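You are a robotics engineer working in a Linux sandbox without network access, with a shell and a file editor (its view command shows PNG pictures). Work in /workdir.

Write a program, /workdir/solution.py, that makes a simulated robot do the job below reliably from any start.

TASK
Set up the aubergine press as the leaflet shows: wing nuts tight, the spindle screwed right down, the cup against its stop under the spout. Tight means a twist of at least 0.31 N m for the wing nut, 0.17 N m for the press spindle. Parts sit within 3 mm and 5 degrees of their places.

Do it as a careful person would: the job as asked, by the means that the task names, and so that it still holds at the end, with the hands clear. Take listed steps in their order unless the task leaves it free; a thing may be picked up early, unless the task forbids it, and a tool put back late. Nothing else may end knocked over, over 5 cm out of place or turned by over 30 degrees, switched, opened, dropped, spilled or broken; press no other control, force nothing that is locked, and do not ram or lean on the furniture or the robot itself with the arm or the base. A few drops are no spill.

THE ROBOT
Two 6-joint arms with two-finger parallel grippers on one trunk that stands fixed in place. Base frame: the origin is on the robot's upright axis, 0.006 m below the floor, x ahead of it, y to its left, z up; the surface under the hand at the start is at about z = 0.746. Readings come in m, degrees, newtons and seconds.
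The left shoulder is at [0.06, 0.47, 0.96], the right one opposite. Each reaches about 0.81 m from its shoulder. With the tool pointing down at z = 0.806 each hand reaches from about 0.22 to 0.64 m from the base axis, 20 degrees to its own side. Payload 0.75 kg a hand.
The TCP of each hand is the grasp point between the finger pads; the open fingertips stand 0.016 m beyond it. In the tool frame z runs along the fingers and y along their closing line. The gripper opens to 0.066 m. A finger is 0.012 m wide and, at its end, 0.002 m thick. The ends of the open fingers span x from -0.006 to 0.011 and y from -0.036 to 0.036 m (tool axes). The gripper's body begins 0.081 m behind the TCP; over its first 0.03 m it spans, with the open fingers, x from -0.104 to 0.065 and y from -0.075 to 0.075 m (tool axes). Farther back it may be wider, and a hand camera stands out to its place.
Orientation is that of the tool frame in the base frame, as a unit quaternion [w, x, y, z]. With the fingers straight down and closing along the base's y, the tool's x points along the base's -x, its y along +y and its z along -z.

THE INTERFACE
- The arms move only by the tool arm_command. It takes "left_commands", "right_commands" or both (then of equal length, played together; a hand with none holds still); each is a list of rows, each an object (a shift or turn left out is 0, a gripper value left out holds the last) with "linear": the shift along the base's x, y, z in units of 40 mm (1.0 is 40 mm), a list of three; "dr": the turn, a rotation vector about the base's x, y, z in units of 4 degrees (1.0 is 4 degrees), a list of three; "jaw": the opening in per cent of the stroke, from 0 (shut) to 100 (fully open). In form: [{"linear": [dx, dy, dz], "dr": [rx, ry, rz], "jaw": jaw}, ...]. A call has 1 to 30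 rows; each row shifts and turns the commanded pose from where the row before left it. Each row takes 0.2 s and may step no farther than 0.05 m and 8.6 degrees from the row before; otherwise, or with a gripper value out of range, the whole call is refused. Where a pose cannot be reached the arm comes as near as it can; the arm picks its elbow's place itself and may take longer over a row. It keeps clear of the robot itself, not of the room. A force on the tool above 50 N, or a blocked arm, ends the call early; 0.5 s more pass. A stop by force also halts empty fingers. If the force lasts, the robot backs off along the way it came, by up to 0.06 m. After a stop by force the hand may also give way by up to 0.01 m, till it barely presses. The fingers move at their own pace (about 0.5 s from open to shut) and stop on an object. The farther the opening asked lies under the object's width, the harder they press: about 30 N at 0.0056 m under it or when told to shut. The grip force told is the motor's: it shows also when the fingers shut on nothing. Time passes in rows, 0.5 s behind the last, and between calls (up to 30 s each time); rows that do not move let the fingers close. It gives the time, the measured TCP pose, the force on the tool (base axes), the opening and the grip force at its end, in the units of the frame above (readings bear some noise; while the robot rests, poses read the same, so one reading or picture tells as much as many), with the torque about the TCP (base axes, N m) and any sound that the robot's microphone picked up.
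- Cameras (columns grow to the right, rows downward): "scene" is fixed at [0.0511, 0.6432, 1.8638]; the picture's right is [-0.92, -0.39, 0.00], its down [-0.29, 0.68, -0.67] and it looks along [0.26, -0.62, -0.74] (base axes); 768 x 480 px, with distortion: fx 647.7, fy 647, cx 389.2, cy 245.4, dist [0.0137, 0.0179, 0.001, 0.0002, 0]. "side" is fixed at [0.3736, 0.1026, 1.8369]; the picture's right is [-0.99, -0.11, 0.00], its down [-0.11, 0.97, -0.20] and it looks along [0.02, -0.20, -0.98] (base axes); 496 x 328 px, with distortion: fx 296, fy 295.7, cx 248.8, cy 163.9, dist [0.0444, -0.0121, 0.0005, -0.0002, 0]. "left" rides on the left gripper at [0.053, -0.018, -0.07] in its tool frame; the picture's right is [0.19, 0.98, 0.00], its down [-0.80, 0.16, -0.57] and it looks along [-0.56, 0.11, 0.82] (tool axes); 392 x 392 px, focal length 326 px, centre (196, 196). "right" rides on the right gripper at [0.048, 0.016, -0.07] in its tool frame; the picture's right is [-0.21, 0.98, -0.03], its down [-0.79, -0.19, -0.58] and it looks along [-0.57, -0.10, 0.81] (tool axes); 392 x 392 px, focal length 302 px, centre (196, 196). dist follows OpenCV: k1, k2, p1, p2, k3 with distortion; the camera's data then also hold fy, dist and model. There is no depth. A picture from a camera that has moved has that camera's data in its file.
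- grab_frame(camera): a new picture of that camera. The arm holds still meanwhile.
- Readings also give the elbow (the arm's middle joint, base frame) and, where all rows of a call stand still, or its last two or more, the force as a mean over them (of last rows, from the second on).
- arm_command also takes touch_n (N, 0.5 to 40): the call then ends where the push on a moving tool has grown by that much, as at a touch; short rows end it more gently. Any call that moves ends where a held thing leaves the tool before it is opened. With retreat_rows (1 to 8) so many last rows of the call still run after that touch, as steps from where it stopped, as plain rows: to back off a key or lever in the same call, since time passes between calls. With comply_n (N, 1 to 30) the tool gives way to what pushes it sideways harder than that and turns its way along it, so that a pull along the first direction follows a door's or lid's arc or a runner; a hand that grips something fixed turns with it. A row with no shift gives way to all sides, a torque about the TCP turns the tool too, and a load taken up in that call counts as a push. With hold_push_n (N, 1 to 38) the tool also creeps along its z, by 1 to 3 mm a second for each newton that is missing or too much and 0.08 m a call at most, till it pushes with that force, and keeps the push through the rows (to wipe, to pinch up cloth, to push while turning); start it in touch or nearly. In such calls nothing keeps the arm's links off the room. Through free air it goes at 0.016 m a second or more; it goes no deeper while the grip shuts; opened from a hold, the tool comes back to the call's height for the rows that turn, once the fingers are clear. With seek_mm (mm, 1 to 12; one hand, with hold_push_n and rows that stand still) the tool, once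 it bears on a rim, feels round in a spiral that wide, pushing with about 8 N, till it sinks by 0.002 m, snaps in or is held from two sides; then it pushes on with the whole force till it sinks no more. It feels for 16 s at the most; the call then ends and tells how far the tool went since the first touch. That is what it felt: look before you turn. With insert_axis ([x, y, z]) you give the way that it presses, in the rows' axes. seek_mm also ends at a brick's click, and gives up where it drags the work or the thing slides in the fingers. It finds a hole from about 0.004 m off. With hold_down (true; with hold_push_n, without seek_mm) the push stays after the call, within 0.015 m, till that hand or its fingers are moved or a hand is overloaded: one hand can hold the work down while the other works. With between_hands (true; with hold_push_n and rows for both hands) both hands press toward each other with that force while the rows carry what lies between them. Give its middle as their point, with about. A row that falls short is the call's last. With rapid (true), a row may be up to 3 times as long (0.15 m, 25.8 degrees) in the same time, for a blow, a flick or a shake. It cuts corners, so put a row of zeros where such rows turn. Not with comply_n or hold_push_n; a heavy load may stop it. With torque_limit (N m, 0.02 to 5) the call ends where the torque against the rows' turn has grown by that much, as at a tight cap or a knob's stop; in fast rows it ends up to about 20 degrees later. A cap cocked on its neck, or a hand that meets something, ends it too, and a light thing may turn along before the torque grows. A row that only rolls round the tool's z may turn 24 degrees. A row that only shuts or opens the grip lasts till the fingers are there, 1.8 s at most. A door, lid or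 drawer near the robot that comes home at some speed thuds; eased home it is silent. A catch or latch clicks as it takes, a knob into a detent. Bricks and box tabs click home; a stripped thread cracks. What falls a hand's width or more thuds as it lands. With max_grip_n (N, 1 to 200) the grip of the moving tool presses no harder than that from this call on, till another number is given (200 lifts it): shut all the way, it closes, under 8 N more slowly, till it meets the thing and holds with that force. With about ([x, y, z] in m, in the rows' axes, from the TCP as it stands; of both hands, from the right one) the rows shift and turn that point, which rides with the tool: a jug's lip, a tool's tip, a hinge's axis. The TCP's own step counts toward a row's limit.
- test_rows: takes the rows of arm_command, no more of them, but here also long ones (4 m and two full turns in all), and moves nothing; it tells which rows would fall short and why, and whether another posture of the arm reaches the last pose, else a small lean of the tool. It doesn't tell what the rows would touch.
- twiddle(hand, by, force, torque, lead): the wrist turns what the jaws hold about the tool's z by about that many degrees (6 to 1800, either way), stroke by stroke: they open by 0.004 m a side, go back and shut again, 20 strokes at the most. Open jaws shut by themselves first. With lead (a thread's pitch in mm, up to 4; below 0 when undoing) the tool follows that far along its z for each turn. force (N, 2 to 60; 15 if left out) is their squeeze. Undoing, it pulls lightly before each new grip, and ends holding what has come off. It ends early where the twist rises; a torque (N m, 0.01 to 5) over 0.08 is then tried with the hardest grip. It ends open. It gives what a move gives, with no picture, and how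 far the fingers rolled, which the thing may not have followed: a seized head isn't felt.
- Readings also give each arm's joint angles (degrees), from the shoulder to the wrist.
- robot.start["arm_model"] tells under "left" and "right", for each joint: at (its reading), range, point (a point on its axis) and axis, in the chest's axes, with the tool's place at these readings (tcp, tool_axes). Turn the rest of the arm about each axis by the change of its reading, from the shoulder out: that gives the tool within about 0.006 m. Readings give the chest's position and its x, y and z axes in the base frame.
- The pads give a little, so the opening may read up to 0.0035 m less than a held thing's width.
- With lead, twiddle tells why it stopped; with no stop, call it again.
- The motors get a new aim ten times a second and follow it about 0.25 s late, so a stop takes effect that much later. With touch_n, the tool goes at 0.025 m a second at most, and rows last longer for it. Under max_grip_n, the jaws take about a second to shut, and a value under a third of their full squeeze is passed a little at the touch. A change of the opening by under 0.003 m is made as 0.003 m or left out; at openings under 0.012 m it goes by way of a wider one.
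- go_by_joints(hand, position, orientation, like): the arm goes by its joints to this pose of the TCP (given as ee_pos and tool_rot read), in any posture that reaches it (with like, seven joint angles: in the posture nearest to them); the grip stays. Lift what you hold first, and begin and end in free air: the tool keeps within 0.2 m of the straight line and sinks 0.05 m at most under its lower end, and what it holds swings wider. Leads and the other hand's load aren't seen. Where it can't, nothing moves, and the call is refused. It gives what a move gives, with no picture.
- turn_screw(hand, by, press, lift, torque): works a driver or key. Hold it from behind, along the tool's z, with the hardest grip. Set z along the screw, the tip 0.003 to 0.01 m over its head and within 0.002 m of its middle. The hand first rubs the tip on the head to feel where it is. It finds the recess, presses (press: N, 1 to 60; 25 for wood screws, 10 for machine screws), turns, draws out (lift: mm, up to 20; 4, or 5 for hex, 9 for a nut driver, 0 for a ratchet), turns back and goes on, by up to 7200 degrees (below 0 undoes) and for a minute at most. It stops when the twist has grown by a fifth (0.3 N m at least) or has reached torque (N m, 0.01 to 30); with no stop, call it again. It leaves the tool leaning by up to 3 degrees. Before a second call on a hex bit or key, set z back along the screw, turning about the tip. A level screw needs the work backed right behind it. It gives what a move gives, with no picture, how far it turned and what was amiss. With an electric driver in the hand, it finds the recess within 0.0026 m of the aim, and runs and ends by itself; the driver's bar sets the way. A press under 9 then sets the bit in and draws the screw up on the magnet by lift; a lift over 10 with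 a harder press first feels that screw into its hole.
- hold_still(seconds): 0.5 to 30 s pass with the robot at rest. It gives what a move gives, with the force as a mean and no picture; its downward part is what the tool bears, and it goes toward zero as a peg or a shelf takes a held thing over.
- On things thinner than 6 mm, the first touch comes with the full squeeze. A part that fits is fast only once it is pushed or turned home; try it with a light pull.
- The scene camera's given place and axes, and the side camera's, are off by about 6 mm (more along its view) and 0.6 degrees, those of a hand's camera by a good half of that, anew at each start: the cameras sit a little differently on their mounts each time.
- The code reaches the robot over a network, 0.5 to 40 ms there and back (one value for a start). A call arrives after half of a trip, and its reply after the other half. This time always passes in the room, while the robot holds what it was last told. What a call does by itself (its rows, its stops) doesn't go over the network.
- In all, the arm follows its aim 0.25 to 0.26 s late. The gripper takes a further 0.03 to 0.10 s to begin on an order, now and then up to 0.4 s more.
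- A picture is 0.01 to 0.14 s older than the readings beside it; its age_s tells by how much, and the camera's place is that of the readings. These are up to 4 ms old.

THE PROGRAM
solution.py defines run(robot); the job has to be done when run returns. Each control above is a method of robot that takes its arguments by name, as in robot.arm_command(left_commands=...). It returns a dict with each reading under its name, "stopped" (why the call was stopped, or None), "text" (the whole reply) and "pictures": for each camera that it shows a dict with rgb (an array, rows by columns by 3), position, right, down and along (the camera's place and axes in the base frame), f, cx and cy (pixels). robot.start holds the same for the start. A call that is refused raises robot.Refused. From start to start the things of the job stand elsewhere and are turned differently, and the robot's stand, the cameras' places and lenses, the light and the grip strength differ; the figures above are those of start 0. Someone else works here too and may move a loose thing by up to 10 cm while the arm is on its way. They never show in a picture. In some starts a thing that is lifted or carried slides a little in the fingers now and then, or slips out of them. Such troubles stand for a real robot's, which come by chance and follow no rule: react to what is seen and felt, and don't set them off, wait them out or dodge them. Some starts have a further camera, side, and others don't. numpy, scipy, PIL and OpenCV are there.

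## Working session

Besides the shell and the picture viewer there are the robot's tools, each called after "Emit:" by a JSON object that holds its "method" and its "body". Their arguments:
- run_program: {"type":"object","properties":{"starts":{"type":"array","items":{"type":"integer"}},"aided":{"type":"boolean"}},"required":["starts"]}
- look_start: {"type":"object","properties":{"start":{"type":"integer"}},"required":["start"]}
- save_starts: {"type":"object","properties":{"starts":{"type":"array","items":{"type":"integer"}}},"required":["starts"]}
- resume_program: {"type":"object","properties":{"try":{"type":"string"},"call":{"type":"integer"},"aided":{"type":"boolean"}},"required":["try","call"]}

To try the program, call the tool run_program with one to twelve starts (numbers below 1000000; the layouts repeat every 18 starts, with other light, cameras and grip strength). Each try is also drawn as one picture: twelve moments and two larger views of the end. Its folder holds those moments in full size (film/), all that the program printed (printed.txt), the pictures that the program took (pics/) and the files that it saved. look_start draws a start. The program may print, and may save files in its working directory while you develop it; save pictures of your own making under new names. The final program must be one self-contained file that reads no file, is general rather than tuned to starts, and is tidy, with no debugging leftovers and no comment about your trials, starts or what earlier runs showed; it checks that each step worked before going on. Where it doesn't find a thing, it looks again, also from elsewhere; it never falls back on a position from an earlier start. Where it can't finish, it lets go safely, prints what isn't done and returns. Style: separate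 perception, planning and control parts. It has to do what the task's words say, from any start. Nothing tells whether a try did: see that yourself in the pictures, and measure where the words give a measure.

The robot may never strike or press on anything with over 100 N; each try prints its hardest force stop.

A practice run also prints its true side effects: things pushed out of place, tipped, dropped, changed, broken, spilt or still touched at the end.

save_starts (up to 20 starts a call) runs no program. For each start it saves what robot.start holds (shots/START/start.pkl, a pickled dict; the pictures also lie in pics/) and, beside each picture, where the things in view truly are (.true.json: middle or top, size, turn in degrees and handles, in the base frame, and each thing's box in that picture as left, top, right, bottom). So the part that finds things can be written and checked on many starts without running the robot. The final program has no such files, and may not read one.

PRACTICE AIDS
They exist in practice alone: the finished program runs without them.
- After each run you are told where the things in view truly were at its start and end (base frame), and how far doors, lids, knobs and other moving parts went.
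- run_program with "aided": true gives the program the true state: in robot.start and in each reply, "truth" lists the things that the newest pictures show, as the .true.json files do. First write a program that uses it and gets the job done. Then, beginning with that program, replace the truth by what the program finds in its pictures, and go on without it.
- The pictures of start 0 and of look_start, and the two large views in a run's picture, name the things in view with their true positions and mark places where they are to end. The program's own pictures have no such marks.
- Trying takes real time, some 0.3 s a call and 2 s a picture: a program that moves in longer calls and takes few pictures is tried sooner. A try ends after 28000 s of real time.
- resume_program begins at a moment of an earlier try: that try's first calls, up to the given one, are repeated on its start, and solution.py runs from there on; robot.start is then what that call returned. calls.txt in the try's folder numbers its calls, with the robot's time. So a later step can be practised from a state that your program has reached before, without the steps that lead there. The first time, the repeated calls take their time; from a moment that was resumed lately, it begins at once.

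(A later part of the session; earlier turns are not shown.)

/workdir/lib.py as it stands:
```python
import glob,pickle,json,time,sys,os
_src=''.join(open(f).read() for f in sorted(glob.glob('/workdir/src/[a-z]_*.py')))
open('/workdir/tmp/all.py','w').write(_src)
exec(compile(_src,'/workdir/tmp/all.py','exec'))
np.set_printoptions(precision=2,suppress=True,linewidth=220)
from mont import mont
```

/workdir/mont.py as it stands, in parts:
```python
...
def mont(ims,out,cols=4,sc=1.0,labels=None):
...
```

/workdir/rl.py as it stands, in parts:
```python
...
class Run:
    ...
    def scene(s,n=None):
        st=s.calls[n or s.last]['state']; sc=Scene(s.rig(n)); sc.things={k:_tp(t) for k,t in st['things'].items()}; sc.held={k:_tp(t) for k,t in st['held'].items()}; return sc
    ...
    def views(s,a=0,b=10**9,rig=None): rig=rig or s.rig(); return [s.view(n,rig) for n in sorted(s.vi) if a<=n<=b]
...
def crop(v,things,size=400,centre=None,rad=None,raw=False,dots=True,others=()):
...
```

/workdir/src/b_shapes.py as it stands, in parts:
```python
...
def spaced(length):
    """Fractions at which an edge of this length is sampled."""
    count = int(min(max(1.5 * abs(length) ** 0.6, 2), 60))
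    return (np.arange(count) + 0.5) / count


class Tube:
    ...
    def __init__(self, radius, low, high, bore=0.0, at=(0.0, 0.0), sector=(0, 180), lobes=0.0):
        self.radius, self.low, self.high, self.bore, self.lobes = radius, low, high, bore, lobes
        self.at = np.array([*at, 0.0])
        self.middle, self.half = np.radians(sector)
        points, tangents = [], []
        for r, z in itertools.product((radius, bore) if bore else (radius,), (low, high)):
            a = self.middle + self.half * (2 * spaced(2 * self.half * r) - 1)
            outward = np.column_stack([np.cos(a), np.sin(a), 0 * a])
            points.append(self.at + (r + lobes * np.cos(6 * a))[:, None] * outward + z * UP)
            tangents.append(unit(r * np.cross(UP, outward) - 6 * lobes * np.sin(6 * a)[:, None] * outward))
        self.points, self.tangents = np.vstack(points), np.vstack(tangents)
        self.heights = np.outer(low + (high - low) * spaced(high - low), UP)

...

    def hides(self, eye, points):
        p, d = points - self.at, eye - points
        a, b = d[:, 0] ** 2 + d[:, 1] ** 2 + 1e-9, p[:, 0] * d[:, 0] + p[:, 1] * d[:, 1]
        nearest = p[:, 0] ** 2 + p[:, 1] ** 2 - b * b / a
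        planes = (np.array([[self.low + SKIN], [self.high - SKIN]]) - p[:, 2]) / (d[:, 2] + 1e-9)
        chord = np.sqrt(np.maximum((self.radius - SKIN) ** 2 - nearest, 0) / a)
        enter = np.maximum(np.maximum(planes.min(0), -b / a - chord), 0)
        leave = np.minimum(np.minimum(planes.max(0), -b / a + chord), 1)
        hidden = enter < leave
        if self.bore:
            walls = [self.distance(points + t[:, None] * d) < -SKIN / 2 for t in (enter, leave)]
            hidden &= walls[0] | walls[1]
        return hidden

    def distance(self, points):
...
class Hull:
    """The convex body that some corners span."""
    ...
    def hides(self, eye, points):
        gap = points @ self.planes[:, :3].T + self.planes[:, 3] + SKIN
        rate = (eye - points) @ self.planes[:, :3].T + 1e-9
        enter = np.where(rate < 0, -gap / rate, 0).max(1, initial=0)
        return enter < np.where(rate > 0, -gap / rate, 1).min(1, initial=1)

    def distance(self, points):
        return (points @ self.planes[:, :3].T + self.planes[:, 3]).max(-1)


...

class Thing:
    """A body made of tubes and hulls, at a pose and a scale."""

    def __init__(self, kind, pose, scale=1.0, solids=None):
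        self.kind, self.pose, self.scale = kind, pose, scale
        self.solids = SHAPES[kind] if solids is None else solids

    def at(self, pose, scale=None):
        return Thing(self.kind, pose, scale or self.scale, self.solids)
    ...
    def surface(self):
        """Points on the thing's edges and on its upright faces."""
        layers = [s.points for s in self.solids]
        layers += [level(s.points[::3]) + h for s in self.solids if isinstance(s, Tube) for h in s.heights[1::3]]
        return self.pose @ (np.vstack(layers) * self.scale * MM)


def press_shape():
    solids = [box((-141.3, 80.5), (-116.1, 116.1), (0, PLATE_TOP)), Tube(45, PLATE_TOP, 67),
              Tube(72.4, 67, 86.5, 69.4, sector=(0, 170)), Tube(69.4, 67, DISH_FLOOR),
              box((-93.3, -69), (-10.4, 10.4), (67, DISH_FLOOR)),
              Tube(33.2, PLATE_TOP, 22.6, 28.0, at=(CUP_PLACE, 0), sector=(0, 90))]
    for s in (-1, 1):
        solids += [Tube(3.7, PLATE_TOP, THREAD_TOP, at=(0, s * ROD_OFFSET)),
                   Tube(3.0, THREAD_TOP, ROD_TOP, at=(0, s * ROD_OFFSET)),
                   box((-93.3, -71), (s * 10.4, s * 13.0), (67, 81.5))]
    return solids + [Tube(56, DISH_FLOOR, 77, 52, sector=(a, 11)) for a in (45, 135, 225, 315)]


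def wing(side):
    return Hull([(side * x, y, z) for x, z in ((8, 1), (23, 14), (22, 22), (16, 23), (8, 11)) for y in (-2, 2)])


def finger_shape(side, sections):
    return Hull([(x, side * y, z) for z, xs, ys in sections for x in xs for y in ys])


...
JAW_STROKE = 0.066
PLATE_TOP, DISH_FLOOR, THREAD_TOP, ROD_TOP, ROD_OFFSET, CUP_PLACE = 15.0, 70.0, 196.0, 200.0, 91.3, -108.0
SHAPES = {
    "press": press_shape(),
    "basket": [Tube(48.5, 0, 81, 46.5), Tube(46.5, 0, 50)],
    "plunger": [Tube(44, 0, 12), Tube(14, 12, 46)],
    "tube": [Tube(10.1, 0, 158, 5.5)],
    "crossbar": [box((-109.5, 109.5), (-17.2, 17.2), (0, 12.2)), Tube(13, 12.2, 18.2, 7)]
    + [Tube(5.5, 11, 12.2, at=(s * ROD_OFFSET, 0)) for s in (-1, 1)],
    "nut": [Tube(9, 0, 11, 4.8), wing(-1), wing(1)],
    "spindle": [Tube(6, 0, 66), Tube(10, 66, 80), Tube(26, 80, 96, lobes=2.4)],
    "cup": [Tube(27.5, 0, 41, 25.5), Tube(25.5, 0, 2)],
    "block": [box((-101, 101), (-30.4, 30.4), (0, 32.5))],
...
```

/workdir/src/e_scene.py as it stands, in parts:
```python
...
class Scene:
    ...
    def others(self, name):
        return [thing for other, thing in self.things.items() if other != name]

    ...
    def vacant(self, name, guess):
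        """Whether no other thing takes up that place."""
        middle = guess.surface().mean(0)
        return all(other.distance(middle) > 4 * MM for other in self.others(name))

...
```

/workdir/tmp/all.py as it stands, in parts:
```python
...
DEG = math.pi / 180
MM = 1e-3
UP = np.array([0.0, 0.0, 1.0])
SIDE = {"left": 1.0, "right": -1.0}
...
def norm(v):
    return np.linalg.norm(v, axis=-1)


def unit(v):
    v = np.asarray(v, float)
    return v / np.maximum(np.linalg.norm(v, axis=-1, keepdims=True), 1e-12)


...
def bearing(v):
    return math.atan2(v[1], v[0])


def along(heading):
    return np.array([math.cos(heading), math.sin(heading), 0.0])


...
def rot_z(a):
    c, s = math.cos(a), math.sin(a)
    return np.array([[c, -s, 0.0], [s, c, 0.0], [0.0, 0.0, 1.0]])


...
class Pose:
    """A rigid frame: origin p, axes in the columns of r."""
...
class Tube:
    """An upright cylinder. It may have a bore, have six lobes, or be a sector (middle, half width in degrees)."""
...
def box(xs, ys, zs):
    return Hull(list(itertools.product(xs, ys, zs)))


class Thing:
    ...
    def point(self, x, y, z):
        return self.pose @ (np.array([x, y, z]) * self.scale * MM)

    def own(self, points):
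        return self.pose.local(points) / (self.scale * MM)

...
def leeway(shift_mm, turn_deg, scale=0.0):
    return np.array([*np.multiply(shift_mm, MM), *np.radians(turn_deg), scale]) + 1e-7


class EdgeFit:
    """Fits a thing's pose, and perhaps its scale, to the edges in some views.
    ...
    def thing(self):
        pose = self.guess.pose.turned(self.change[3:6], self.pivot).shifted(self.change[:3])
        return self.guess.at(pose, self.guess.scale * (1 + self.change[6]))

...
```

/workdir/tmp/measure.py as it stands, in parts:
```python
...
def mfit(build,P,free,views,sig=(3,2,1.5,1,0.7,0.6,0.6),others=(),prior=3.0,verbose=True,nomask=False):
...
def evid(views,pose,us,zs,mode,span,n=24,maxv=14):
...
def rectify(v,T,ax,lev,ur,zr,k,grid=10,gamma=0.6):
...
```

```bash
cd /workdir && cat > tmp/sh.py <<'EOF'
import sys; sys.path.insert(0,'/workdir'); sys.path.insert(0,'/workdir/tmp')
from rl import *
from measure import mfit,mk,evid,rectify,A
def load(s):
    R=Run(f'007_start{s}'); rig=R.rig(); rig.errors,rig.table=pickle.load(open(f'/workdir/tmp/full{s}.pkl','rb'))
    V={v.n:v for v in R.views(rig=rig)}; sc=R.scene(); sc.rig=rig
    return R,rig,V,sc
EOF
python3 -c "
exec(open('tmp/sh.py').read())
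R,rig,V,sc=load(3)
T=sc.things
f=EdgeFit(rig,T['first nut'],[V[n] for n in (80,82,85,87,89,91)],leeway((2,2,1),(0,0,8))); print(f.quality,f.change/MM); nut=f.thing
f=EdgeFit(rig,T['spindle'],[V[n] for n in (160,163,165,167,170)],leeway((2,2,1),(1,1,8))); print(f.quality,f.change/MM); sp=f.thing
ims=[]
for n in (80,82,85,87): ims+=crop(V[n],[nut],390,raw=True)
for n in (160,163,165,167): ims+=crop(V[n],[sp],390,raw=True)
mont(ims,'tmp/a.png',4)
"
```

```text
0.6804604572902554 [-0.91 -0.04 -0.06 -0.   -0.   -0.43  0.  ]
0.4826213831717271 [ -0.57   0.92  -0.39   6.83  19.36 -27.66  -0.  ]
```

View /workdir/tmp/a.png

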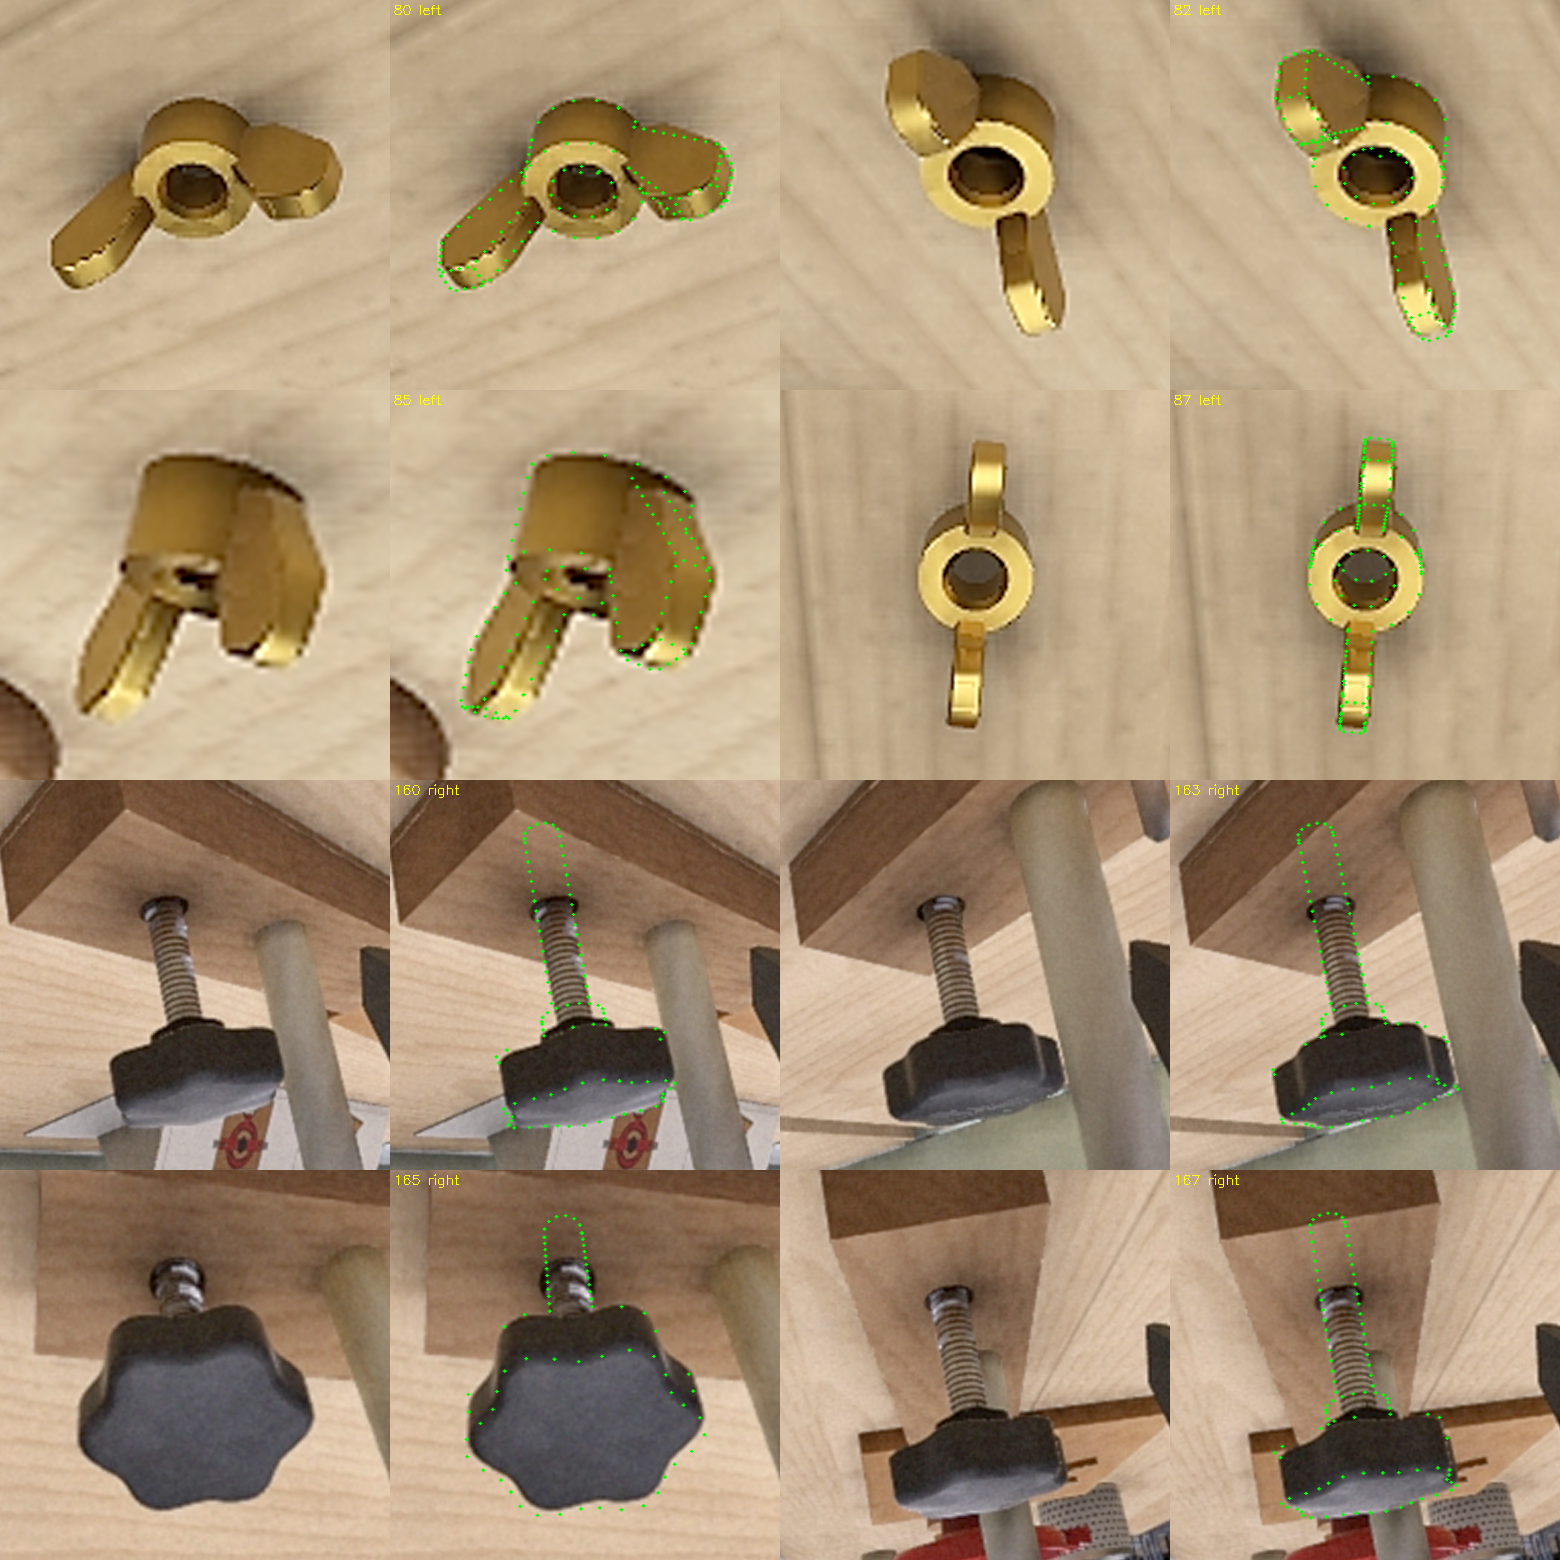

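```bash
cd /workdir && cat >> tmp/sh.py <<'EOF'
def facing(v,th,at=(0,0)):
    p=th.point(*at,0); d=th.pose.r.T@(v.pose.p-p); return Pose(p,th.pose.r@rot_z(bearing(d)))
EOF
python3 -c "
exec(open('tmp/sh.py').read())
ims=[]
R,rig,V,sc=load(3); T=sc.things
nut=EdgeFit(rig,T['first nut'],[V[n] for n in (80,82,85,87,89,91)],leeway((2,2,1),(0,0,8))).thing
sp=EdgeFit(rig,T['spindle'],[V[n] for n in (160,163,165,167,170)],leeway((2,2,1),(1,1,8)),[T['block']]).thing
for n in (80,89):
    s=np.sign(nut.own(V[n].pose.p)[1]); ims.append(rectify(V[n],nut.pose,0,2.2*s,(-26,26),(30,-5),7.5,5))
for n in (160,163): ims.append(rectify(V[n],facing(V[n],sp),1,0,(-35,35),(102,22),5.5,5))
for ns,y in (((93,95,101,103),91.3),((174,176,178),-91.3)):
    f=EdgeFit(rig,T['press'],[v for v in V.values() if v.n>59 and v.name==V[ns[0]].name],leeway((2,2,1),(0,0,1),0.005)); pr=f.thing; print(f.quality,pr.scale,pr.pose.p)
    for n in ns[:2]: ims.append(rectify(V[n],facing(V[n],pr,(0,y)),1,0,(-15,15),(210,175),12,5))
R,rig,V,sc=load(0); T=sc.things
for ns,y in (((92,94),91.3),((142,144),-91.3)):
    f=EdgeFit(rig,T['press'],[v for v in V.values() if v.n>59 and v.name==V[ns[0]].name],leeway((2,2,1),(0,0,1),0.005)); pr=f.thing; print(f.quality,pr.scale,pr.pose.p)
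    for n in ns[:2]: ims.append(rectify(V[n],facing(V[n],pr,(0,y)),1,0,(-15,15),(210,175),12,5))
mont(ims,'tmp/a.png',4)
"
```

```text
0.7204363233328677 0.9978282106710816 [ 0.56 -0.08  0.73]
0.6843221854162621 0.995909957457162 [ 0.56 -0.08  0.73]
0.6681643070364955 0.9996866176933091 [ 0.53 -0.17  0.75]
0.676396006251785 1.0004748147479698 [ 0.53 -0.17  0.75]
```

View /workdir/tmp/a.png

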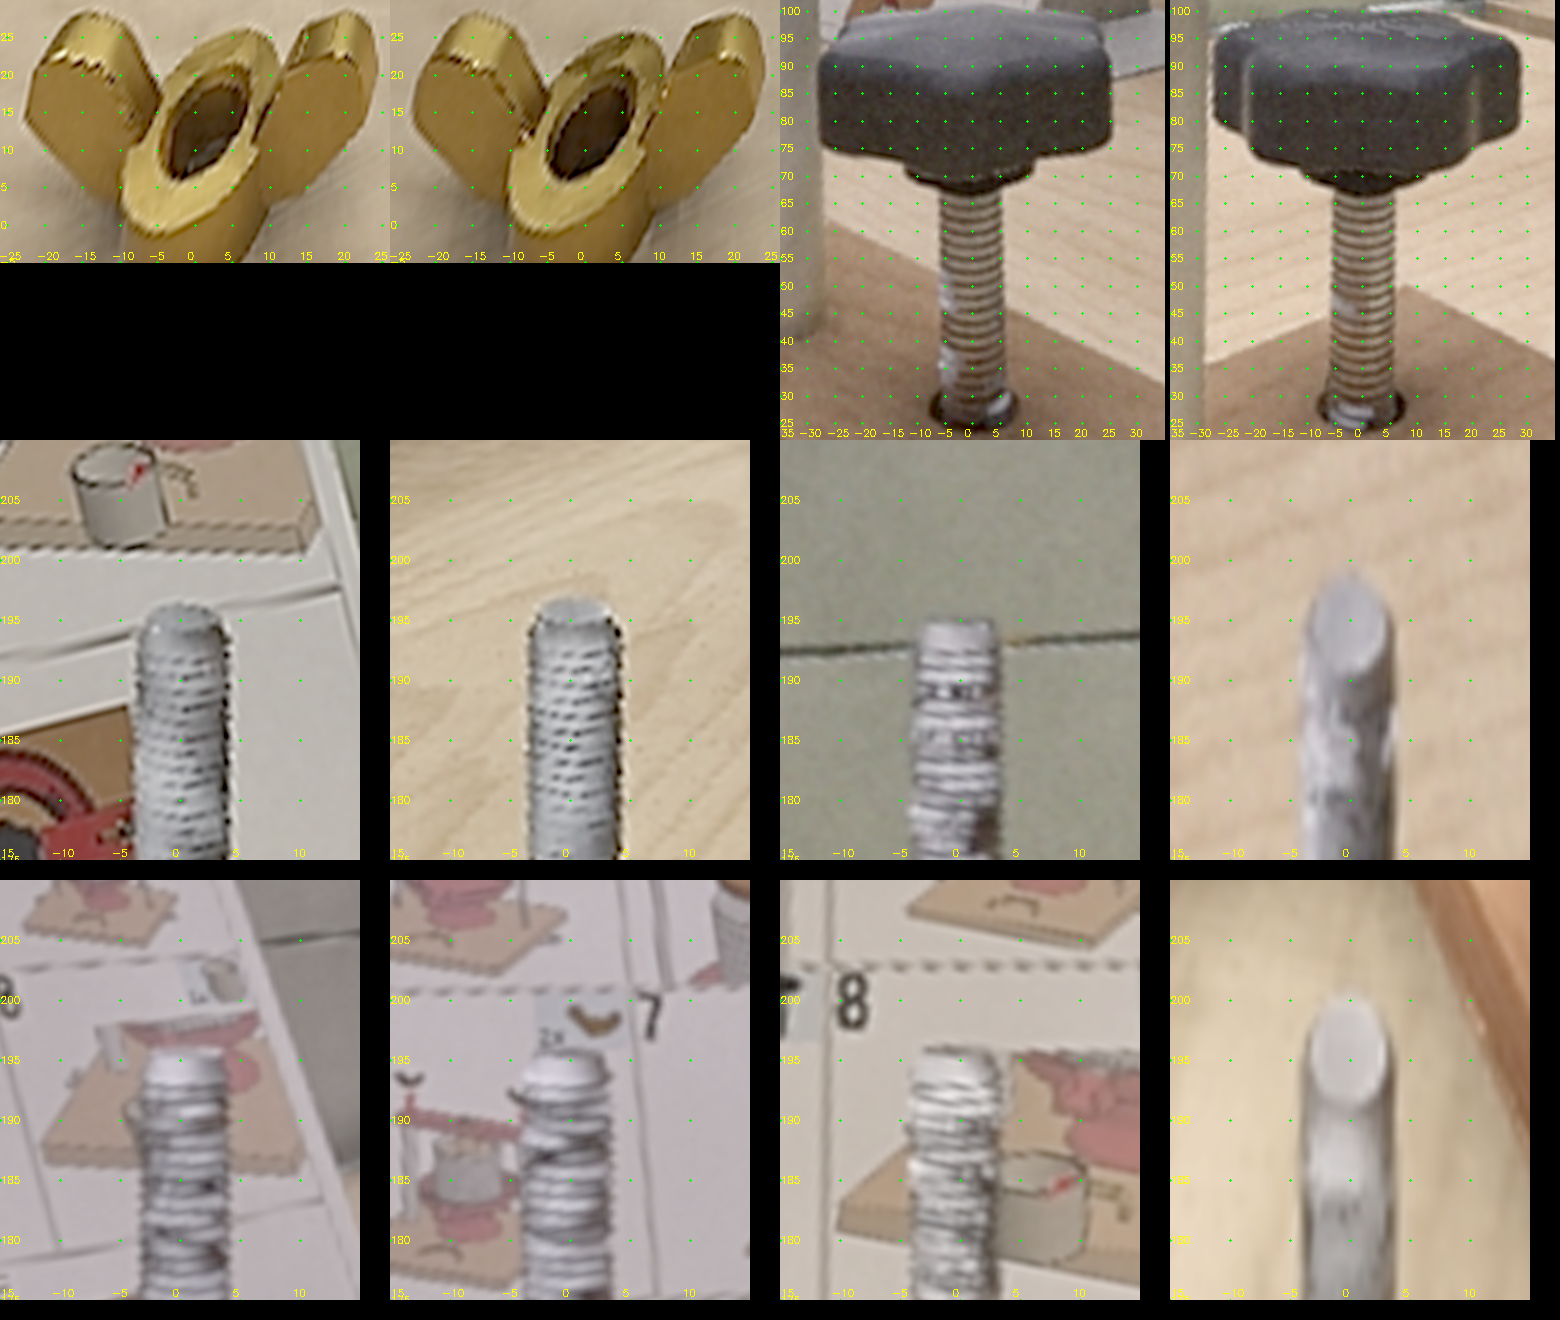

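```bash
cd /workdir && cat > tmp/s2.py <<'EOF'
exec(open('tmp/sh.py').read())
def P0(t,**k): return dict(k,X=t.pose.p[0]/MM,Y=t.pose.p[1]/MM,Z=t.pose.p[2]/MM,YAW=t.pose.yaw/DEG,S=t.scale*100,RX=0,RY=0)
def press(P):
    g=P.get
    S=[box((g('px0'),g('px1')),(-g('py'),g('py')),(0,g('ph'))),Tube(g('fr'),g('ph'),g('fh')),
       Tube(g('pedr'),g('fh'),g('d0')),Tube(g('dr'),g('d0'),g('d2'),g('dri'),sector=(0,170)),Tube(g('dri'),g('d0'),g('d1')),
       Tube(g('sr'),g('ph'),g('sh'),g('sri'),at=(g('sx'),0),sector=(0,g('sa')))]
    for s in (-1,1):
        S+=[Tube(g('rr'),g('ph'),g('r1'),at=(0,s*g('ry'))),box((g('spx'),-71),(s*g('spy0'),s*g('spy1')),(g('d0'),g('sph')))]
    S+=[box((g('spx'),-69),(-g('spy0'),g('spy0')),(g('d0'),g('d1')))]
    S+=[Tube(g('lr'),g('d1'),g('lh'),g('lri'),sector=(a,g('la'))) for a in (45,135,225,315)]
    return S
PP=dict(px0=-141.3,px1=80.5,py=116.1,ph=15,fr=50,fh=19,pedr=32,d0=67,d1=70,d2=86.5,dr=72.4,dri=69.4,sr=33.2,sri=28,sh=22.6,sx=-108,sa=70,rr=3.8,r1=195,ry=91.3,spx=-93.3,spy0=10.4,spy1=13,sph=81.5,lr=56,lri=52,lh=77,la=9)
if __name__=='__main__':
  ims=[]
  for s in (3,):
    R,rig,V,sc=load(s); T=sc.things; C=[v for v in V.values() if v.n>59]
    pr=EdgeFit(rig,T['press'],C,leeway((2,2,1),(0,0,1),0.005)).thing
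    ims.append(evid(C,pr.pose,A(25,60,0.4),A(10,40,0.4),'r',(120,240)))
    ims.append(evid(C,pr.pose,A(62,78,0.25),A(60,92,0.25),'r',(60,160)))
    for a in (45,135,225,315): ims.append(evid(C,pr.pose,A(45,62,0.25),A(64,84,0.25),'r',(a-6,a+6)))
    ims.append(evid(C,pr.pose@Pose([-0.108,0,0]),A(22,40,0.25),A(10,28,0.25),'r',(-50,50)))
    for n,rr,zz in (('basket',(40,52),(70,86)),('basket',(30,52),(-5,60)),('plunger',(38,48),(-4,18)),('plunger',(8,20),(8,50)),('cup',(20,32),(-4,46))):
        t=EdgeFit(rig,T[n],C,leeway((2,2,1),(0,0,0))).thing
        ims.append(evid(C,t.pose,A(*rr,0.25),A(*zz,0.25),'r',(0,345))); print(n,(t.pose.p[2]-pr.pose.p[2])/MM)
  mont(ims,'tmp/a.png',4)
EOF
python3 tmp/s2.py
```

```text
r 14 (45.4,15.6):0.34 (42.6,22.0):0.15 (59.4,18.8):0.14 (57.4,22.8):0.14 (56.2,19.2):0.14 (57.0,17.6):0.14 (51.0,12.4):0.13
r 14 (72.2,86.0):0.58 (69.5,85.5):0.57 (70.8,85.2):0.54 (68.8,68.5):0.36 (69.0,71.0):0.30 (66.2,72.0):0.29 (70.8,72.2):0.27
r 14 (56.8,80.5):0.36 (61.8,65.8):0.33 (48.0,72.8):0.32 (52.5,80.2):0.31 (61.8,67.8):0.30 (52.0,81.2):0.30 (49.2,83.2):0.29
r 14 (60.8,80.2):0.33 (61.8,64.5):0.32 (57.0,81.0):0.29 (56.8,79.2):0.29 (61.0,83.2):0.28 (56.5,78.2):0.27 (55.8,77.8):0.27
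r 14 (56.8,80.0):0.33 (61.8,64.0):0.30 (60.5,64.0):0.30 (61.0,65.8):0.28 (55.5,78.5):0.27 (54.8,83.0):0.22 (58.2,83.8):0.21
r 14 (56.8,80.0):0.37 (58.8,79.5):0.34 (49.0,72.0):0.32 (51.0,71.2):0.31 (54.2,70.2):0.29 (52.0,81.2):0.29 (48.2,77.5):0.27
r 14 (29.0,21.5):0.44 (33.8,21.5):0.43 (30.8,14.2):0.42 (34.8,17.0):0.32 (29.0,24.5):0.29 (35.0,11.2):0.26 (25.2,26.8):0.24
r 5 (46.5,80.5):0.50 (48.2,80.5):0.48 (42.2,81.2):0.31 (46.8,83.2):0.29 (48.5,72.2):0.27 (41.0,78.8):0.27 (44.8,71.0):0.26
basket -0.25000471177494266
r 6 (43.8,56.0):0.27 (48.5,-0.5):0.26 (47.0,49.2):0.26 (34.5,-5.0):0.26 (48.5,5.2):0.26 (35.8,-5.0):0.26 (38.8,-5.0):0.25
basket -0.25000471177494266
r 12 (43.8,12.0):0.48 (43.2,-0.2):0.34 (39.0,-3.0):0.24 (47.8,10.0):0.23 (47.8,5.8):0.22 (43.2,-4.0):0.21 (38.2,2.5):0.18
plunger 0.5062959701607195
r 12 (15.0,44.2):0.42 (15.2,13.0):0.36 (15.5,42.0):0.32 (9.2,40.0):0.24 (9.8,11.0):0.21 (11.2,8.0):0.21 (12.0,8.0):0.20
plunger 0.5062959701607195
r 13 (25.0,41.0):0.60 (26.8,40.0):0.50 (28.2,41.0):0.48 (26.8,42.2):0.46 (25.0,1.2):0.29 (24.0,-2.5):0.22 (31.2,5.5):0.20
cup -1.382329904854318
```

View /workdir/tmp/a.png

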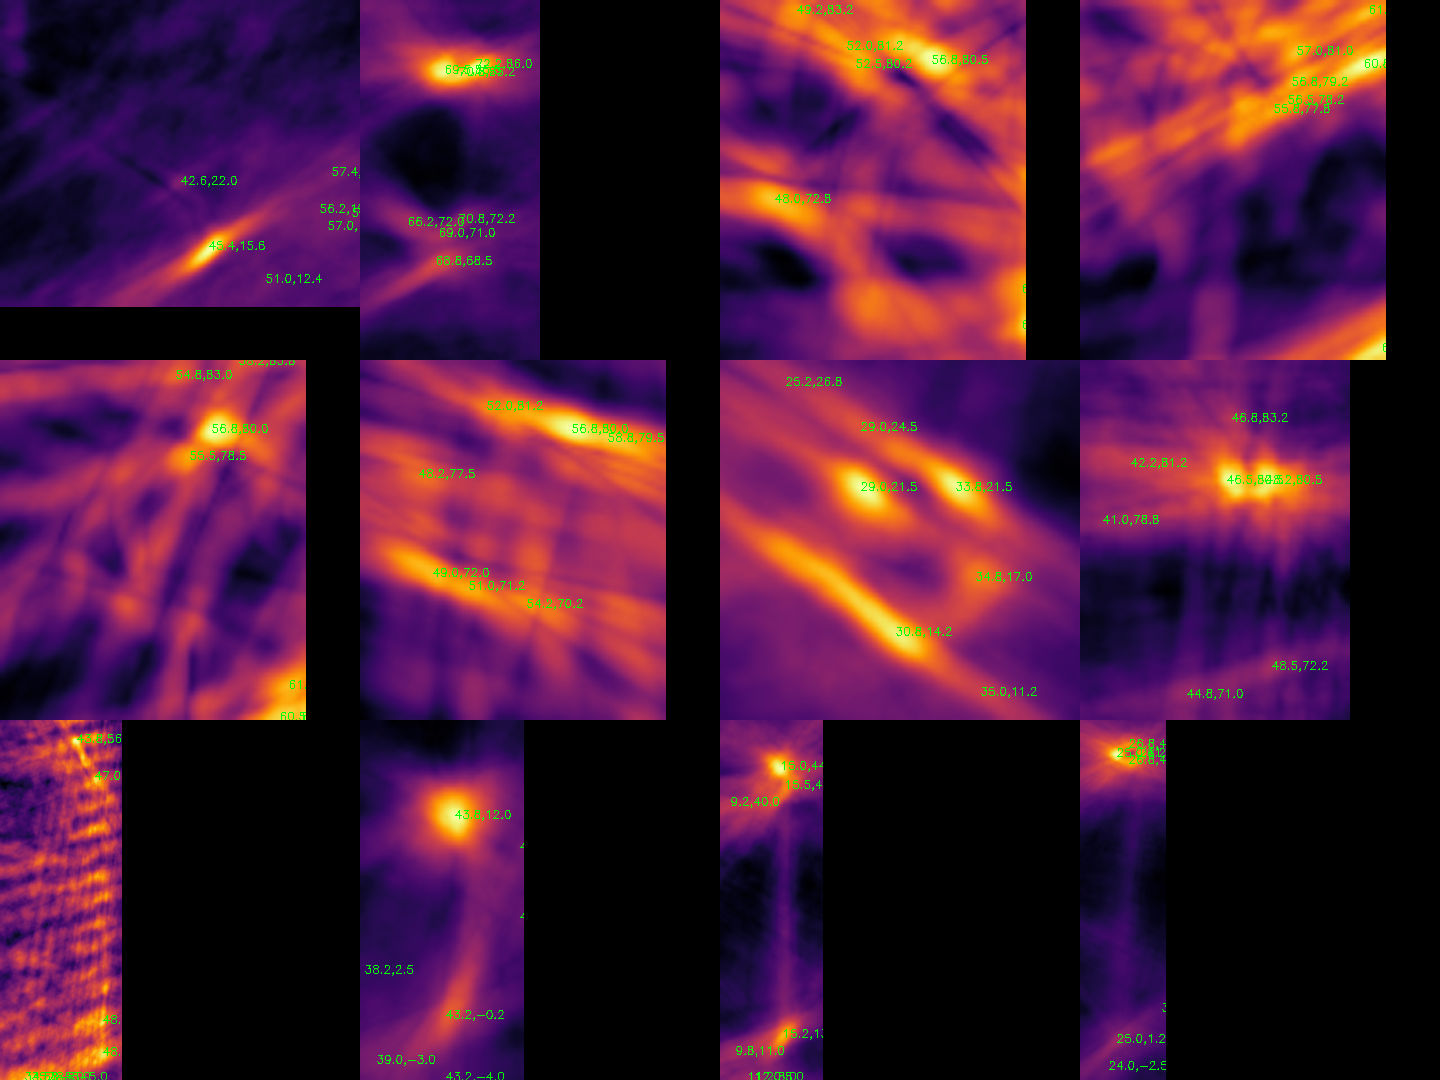

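```bash
cd /workdir && python3 - <<'EOF'
import re
s=open('src/b_shapes.py').read()
old=s[s.index('        points, tangents = [], []\n        for i, neighbours'):s.index('    def hides(self, eye, points):\n        gap =')]
new='''        points, tangents, faces = [], [], []
        for i, neighbours in enumerate(hull.neighbors):
            for j in neighbours:
                if i < j and hull.equations[i, :3] @ hull.equations[j, :3] < 0.999:
                    a, b = corners[np.intersect1d(hull.simplices[i], hull.simplices[j])]
                    for share in spaced(norm(b - a)):
                        points.append(a + share * (b - a))
                        tangents.append(unit(b - a))
                        faces.append(hull.equations[[i, j]])
        self.points, self.tangents, self.faces = np.array(points), np.array(tangents), np.array(faces)
        self.sharp = (self.faces[:, 0, :3] * self.faces[:, 1, :3]).sum(1) < 0.6

    def outline(self, eye):
        facing = self.faces @ [*eye, 1.0] > 0
        drawn = self.sharp | (facing[:, 0] != facing[:, 1])
        return self.points[drawn], self.tangents[drawn]

'''
s=s.replace(old,new)
s=s.replace('''class Thing:''','''def cone(*rings):
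    return Hull([radius * along(a * DEG) + z * UP for radius, z in rings for a in range(0, 360, 15)])


class Thing:''')
old=s[s.index('def press_shape'):s.index('def finger_shape')]
new='''def press_shape():
    solids = [box((-141.3, 80.5), (-116.1, 116.1), (0, PLATE_TOP)), Tube(45, PLATE_TOP, 21), Tube(27, 21, 67),
              Tube(72.3, 67, 86, 69.4, sector=(0, 170)), Tube(69.4, 67, DISH_FLOOR),
              box((-93.3, -69), (-10.4, 10.4), (67, 70)),
              Tube(33.3, PLATE_TOP, 22, 28.5, at=(CUP_PLACE, 0), sector=(0, 72))]
    for s in (-1, 1):
        solids += [Tube(3.8, PLATE_TOP, ROD_TOP, at=(0, s * ROD_OFFSET)),
                   box((-93.3, -71), (s * 10.4, s * 13.0), (67, 81.5))]
    lug = [(r, y, z) for r, z in ((50, DISH_FLOOR), (56.8, DISH_FLOOR), (56.8, 80), (53, 80)) for y in (-8, 8)]
    return solids + [Hull(Pose(r=rot_z(a * DEG)) @ lug) for a in (45, 135, 225, 315)]


def wing(side):
    profile = ((6.5, 3), (12, 3), (23, 14.5), (21.8, 20), (19, 22.4), (15.5, 22.4), (12.5, 20.5), (6.5, 11))
    return Hull([(side * x, y, z) for x, z in profile for y in (-2.2, 2.2)])


'''
s=s.replace(old,new)
s=s.replace("PLATE_TOP, DISH_FLOOR, THREAD_TOP, ROD_TOP, ROD_OFFSET, CUP_PLACE = 15.0, 70.0, 196.0, 200.0, 91.3, -108.0","PLATE_TOP, DISH_FLOOR, ROD_TOP, ROD_OFFSET, CUP_PLACE = 15.0, 71.0, 195.2, 91.3, -107.5")
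s=s.replace('[Tube(48.5, 0, 81, 46.5), Tube(46.5, 0, 50)]','[Tube(48.3, 0, 80.6, 46.4), Tube(44, 0, 56)]')
s=s.replace('[Tube(44, 0, 12), Tube(14, 12, 46)]','[Tube(43.7, 0, 12.3), Tube(15.1, 12.3, 45)]')
s=s.replace('[Tube(6, 0, 66), Tube(10, 66, 80), Tube(26, 80, 96, lobes=2.4)]','[Tube(5.8, 0, 70), Tube(12, 70, 77), Tube(25.3, 77, 95, lobes=2.3)]')
s=s.replace('[Tube(27.5, 0, 41, 25.5), Tube(25.5, 0, 2)]','[cone((25.2, 0), (28.2, 40.3)), Tube(25, 39, 40.3)]')
open('src/b_shapes.py','w').write(s)
s=open('src/e_scene.py').read()
s=s.replace('''        middle = guess.surface().mean(0)
        return all(other.distance(middle) > 4 * MM for other in self.others(name))''','''        return all(np.mean(other.distance(guess.surface()) < 4 * MM) < 0.45 for other in self.others(name))''')
open('src/e_scene.py','w').write(s)
EOF
cat > tmp/s3.py <<'EOF'
exec(open('tmp/sh.py').read())
def P0(t,**k): return dict(k,X=t.pose.p[0]/MM,Y=t.pose.p[1]/MM,Z=t.pose.p[2]/MM,YAW=t.pose.yaw/DEG,S=t.scale*100,RX=0,RY=0)
ims=[]
for s in (0,3):
    R,rig,V,sc=load(s); T=sc.things; C=[v for v in V.values() if 137>v.n>59 or (s==3 and v.n>59)]
    sg=(0.8,0.6,0.6)
    for n in T:
        f=EdgeFit(rig,T[n],C,leeway((2,2,1),(n in('spindle','first tube'),)*2+(2,)),sc.others(n)); T[n]=f.thing; print(n,'%.2f'%f.quality,f.count,(f.thing.pose.p[2]-rig.table)/MM)
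    mfit(lambda P:[Tube(P['r'],0,P['z1']),Tube(P['n'],P['z1'],P['z2']),Tube(P['k'],P['z2'],P['h'],lobes=P['l'])],P0(T['spindle'],r=5.8,z1=70,n=12,z2=77,k=25.3,h=95,l=2.3),'X Y RX RY YAW r z1 n z2 k h l'.split(),C,sg,[T['block']])
    mfit(lambda P:[box((-P['l'],P['l']),(-P['w'],P['w']),(0,P['t'])),Tube(P['r'],P['t'],P['h'],P['ri'])]+[Tube(P['hr'],P['t']-1,P['t'],at=(s*P['hx'],0)) for s in (-1,1)],P0(T['crossbar'],l=109.5,w=17.2,t=12.2,r=13,h=18.2,ri=7,hr=5.5,hx=91.3),'X Y Z YAW l w t r h ri hr hx'.split(),C,sg)
    mfit(lambda P:[Tube(P['r'],0,P['h'],P['ri'])],P0(T['first tube'],r=10.1,h=158,ri=5.5),'X Y Z RX RY r h ri'.split(),C,sg)
    mfit(lambda P:[Tube(P['r'],0,P['h'],P['ri']),wing(1),wing(-1)],P0(T['first nut'],r=9,h=11,ri=4.8),'X Y Z YAW r h ri'.split(),C,sg)
    mfit(lambda P:[cone((P['r0'],0),(P['r1'],P['h'])),Tube(P['ri'],P['h']-1,P['h'])],P0(T['cup'],r0=25.2,r1=28.2,h=40.3,ri=25),'X Y Z r0 r1 h ri'.split(),C,sg)
pr=T['press']
for n in (97,99): ims+=crop(V[n],[pr],390,pr.point(-90,0,40),0.06)
for n in (101,103,184,186): 
    if n in V: ims+=crop(V[n],[pr],390,pr.point(0,0,70),0.085)
for k,n in (('cup',74),('plunger',70),('basket',63),('crossbar',158),('first nut',80),('spindle',163)): ims+=crop(V[n],[T[k]],390)
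mont(ims,'tmp/a.png',4)
EOF
python3 tmp/s3.py
```

```text
press 0.70 6433 0.6594969961203345
leaflet 0.81 2054 -0.24555328370046148
block 0.84 1043 -0.5853202660067724
basket 0.75 956 0.6635123104242746
plunger 0.64 1140 0.9872431067525778
crossbar 0.78 1151 1.7559704040427393
cup 0.80 1545 0.2146406992892258
first tube 0.76 380 32.535618619972226
second tube 0.79 416 32.25463876681689
spindle 0.71 714 5.014164407223687
first nut 0.78 1042 0.11628975755140214
second nut 0.73 606 0.06924439103028757
n 1007 hit 0.62 rms 0.51 X=584.94(0.13) Y=-493.40(0.13) RX=0.34(0.09) RY=0.52(0.10) YAW=16.76(0.34) r=5.77(0.06) z1=70.85(0.10) n=11.57(0.11) z2=78.51(0.09) k=24.16(0.06) h=94.65(0.05) l=2.05(0.07)Traceback (most recent call last):
  File "/workdir/tmp/s3.py", line 10, in <module>
    mfit(lambda P:[box((-P['l'],P['l']),(-P['w'],P['w']),(0,P['t'])),Tube(P['r'],P['t'],P['h'],P['ri'])]+[Tube(P['hr'],P['t']-1,P['t'],at=(s*P['hx'],0)) for s in (-1,1)],P0(T['crossbar'],l=109.5,w=17.2,t=12.2,r=13,h=18.2,ri=7,hr=5.5,hx=91.3),'X Y Z YAW l w t r h ri hr hx'.split(),C,sg)
                                                                                                                                                                          ~~^^^^^^^^^^^^^^^^^^^^^^^^^^^^^^^^^^^^^^^^^^^^^^^^^^^^^^^^^^^^^^^^^^^^^
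TypeError: P0() got multiple values for argument 't'
```

```bash
cd /workdir && sed -i 's/def P0(t,\*\*k)/def P0(t,\/,**k)/' tmp/s3.py && python3 tmp/s3.py
```

```text
press 0.70 6433 0.6594969961203345
leaflet 0.81 2054 -0.24555328370046148
block 0.84 1043 -0.5853202660067724
basket 0.75 956 0.6635123104242746
plunger 0.64 1140 0.9872431067525778
crossbar 0.78 1151 1.7559704040427393
cup 0.80 1545 0.2146406992892258
first tube 0.76 380 32.535618619972226
second tube 0.79 416 32.25463876681689
spindle 0.71 714 5.014164407223687
first nut 0.78 1042 0.11628975755140214
second nut 0.73 606 0.06924439103028757
n 1007 hit 0.62 rms 0.51 X=584.94(0.13) Y=-493.40(0.13) RX=0.34(0.09) RY=0.52(0.10) YAW=16.76(0.34) r=5.77(0.06) z1=70.85(0.10) n=11.57(0.11) z2=78.51(0.09) k=24.16(0.06) h=94.65(0.05) l=2.05(0.07)
n 1471 hit 0.70 rms 0.48 X=285.85(0.02) Y=-413.57(0.04) Z=745.76(0.16) YAW=70.74(0.02) l=109.39(0.16) w=17.02(0.02) t=14.37(0.17) r=14.28(0.03) h=18.40(0.17) ri=7.65(0.04) hr=6.08(0.07) hx=91.77(0.13)
n 541 hit 0.69 rms 0.46 X=493.75(0.09) Y=-377.44(0.10) Z=774.37(0.20) RX=0.18(0.11) RY=-0.18(0.05) r=10.10(0.03) h=162.07(0.22) ri=4.03(1.67)
n 1254 hit 0.70 rms 0.51 X=647.14(0.03) Y=76.27(0.03) Z=745.93(0.03) YAW=47.98(0.12) r=8.94(0.04) h=11.09(0.06) ri=5.11(0.06)
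n 1897 hit 0.73 rms 0.50 X=664.71(0.02) Y=163.32(0.02) Z=745.68(0.04) r0=24.28(0.04) r1=28.62(0.02) h=40.58(0.05) ri=25.11(0.03)
press 0.71 10930 1.0327865109398537
leaflet 0.87 1793 0.6231748081304556
block 0.87 1445 -0.4212336402658057
basket 0.82 897 0.961729739997641
plunger 0.89 1269 1.4027738141351165
crossbar 0.79 837 1.3980030010021238
cup 0.86 1997 0.5808016565879148
first tube 0.78 555 32.241539032974664
second tube 0.76 814 32.226773837708336
spindle 0.69 567 5.676954253373001
first nut 0.77 1193 0.2410354570728801
second nut 0.77 1296 0.2031608993808831
n 933 hit 0.52 rms 0.56 X=556.67(0.09) Y=-407.24(0.10) RX=-0.05(0.07) RY=-0.21(0.08) YAW=44.44(0.33) r=5.87(0.04) z1=70.18(0.08) n=11.68(0.09) z2=78.08(0.09) k=23.90(0.05) h=94.91(0.04) l=2.07(0.07)
n 962 hit 0.80 rms 0.44 X=330.60(0.02) Y=-252.08(0.03) Z=733.13(0.08) YAW=97.06(0.02) l=109.16(0.05) w=17.10(0.02) t=13.78(0.08) r=14.27(0.03) h=17.95(0.10) ri=7.57(0.05) hr=5.78(0.06) hx=91.75(0.09)
n 1053 hit 0.67 rms 0.51 X=547.46(0.05) Y=-355.61(0.05) Z=765.14(0.08) RX=0.07(0.03) RY=-0.01(0.03) r=10.02(0.02) h=158.05(0.08) ri=5.89(0.07)
n 1652 hit 0.62 rms 0.59 X=591.76(0.02) Y=230.66(0.02) Z=732.95(0.03) YAW=77.11(0.05) r=9.08(0.02) h=11.02(0.06) ri=5.29(0.03)
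n 2734 hit 0.74 rms 0.54 X=683.48(0.02) Y=290.76(0.02) Z=732.74(0.05) r0=24.26(0.04) r1=28.63(0.02) h=40.86(0.05) ri=25.11(0.04)
```

```bash
cd /workdir && python3 - <<'EOF'
s=open('src/b_shapes.py').read()
s=s.replace('''[box((-109.5, 109.5), (-17.2, 17.2), (0, 12.2)), Tube(13, 12.2, 18.2, 7)]
    + [Tube(5.5, 11, 12.2,''','''[box((-109.3, 109.3), (-17.1, 17.1), (0, BAR_TOP)), Tube(14.3, BAR_TOP, BOSS_TOP, 7.6)]
    + [Tube(5.9, BAR_TOP - 1, BAR_TOP,''')
s=s.replace("SHAPES = {","TUBE_LENGTH, BAR_TOP, BOSS_TOP = 158.0, 14.1, 18.2\nSHAPES = {")
s=s.replace("[Tube(10.1, 0, 158, 5.5)]","[Tube(10.05, 0, TUBE_LENGTH, 5.9)]").replace("Tube(9, 0, 11, 4.8)","Tube(9, 0, 11, 5.2)")
s=s.replace('[Tube(5.8, 0, 70), Tube(12, 70, 77), Tube(25.3, 77, 95, lobes=2.3)]','[Tube(5.8, 0, 70.5), Tube(11.7, 70.5, 78.3), Tube(24.4, 78.3, 94.8, lobes=2.1)]')
s=s.replace('[cone((25.2, 0), (28.2, 40.3)), Tube(25, 39, 40.3)]','[cone((24.3, 0), (28.6, 40.7)), Tube(25.1, 39.7, 40.7)]')
s=s.replace('[Tube(43.7, 0, 12.3), Tube(15.1, 12.3, 45)]','[Tube(43.7, 0, 13), Tube(15.1, 13, 45.7)]').replace('[Tube(48.3, 0, 80.6, 46.4), Tube(44, 0, 56)]','[Tube(48.3, 0, 81, 46.4), Tube(44, 0, 56.4)]')
open('src/b_shapes.py','w').write(s)
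EOF
cat > tmp/s4.py <<'EOF'
__name__='x'
exec(open('tmp/s2.py').read())
for s in (0,3):
    R,rig,V,sc=load(s); T=sc.things; C=[v for v in V.values() if v.name in SIDE]
    pr=EdgeFit(rig,T['press'],C,leeway((2,2,1),(0,0,1),0.005)).thing
    P=P0(pr,**{**PP,**dict(fr=45,fh=21,pedr=27,d1=71,d2=86,sx=-107.5,sri=28.5,sh=22,r1=195.2,lr=56.8,lri=53,lh=80)})
    print(rig.table)
    mfit(press,P,'X Y Z YAW px0 px1 py ph fr pedr d0 d1 d2 dr sr sri sh sx rr r1 ry spx sph'.split(),C,(0.8,0.6,0.6))
EOF
python3 tmp/s4.py
```

```text
0.745877740416329
n 16695 hit 0.70 rms 0.51 X=533.59(0.01) Y=-172.47(0.01) Z=746.47(0.02) YAW=-11.18(0.01) px0=-141.47(0.02) px1=80.15(0.05) py=116.01(0.02) ph=14.93(0.03) fr=45.17(0.03) pedr=25.66(0.06) d0=67.28(0.03) d1=71.29(0.03) d2=85.88(0.03) dr=72.65(0.02) sr=31.07(0.08) sri=26.63(0.09) sh=21.24(0.04) sx=-105.14(0.10) rr=3.67(0.01) r1=195.83(0.05) ry=91.23(0.01) spx=-92.84(0.02) sph=81.59(0.03)
0.7329210721913332
n 18324 hit 0.72 rms 0.50 X=555.09(0.01) Y=-83.17(0.01) Z=733.78(0.02) YAW=-7.57(0.01) px0=-141.31(0.02) px1=80.51(0.04) py=116.08(0.02) ph=14.93(0.03) fr=45.05(0.03) pedr=25.88(0.05) d0=67.51(0.03) d1=71.33(0.03) d2=86.11(0.02) dr=72.61(0.02) sr=31.33(0.08) sri=26.73(0.08) sh=21.37(0.04) sx=-105.23(0.10) rr=3.65(0.01) r1=195.65(0.04) ry=91.11(0.01) spx=-92.95(0.02) sph=81.91(0.03)
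```

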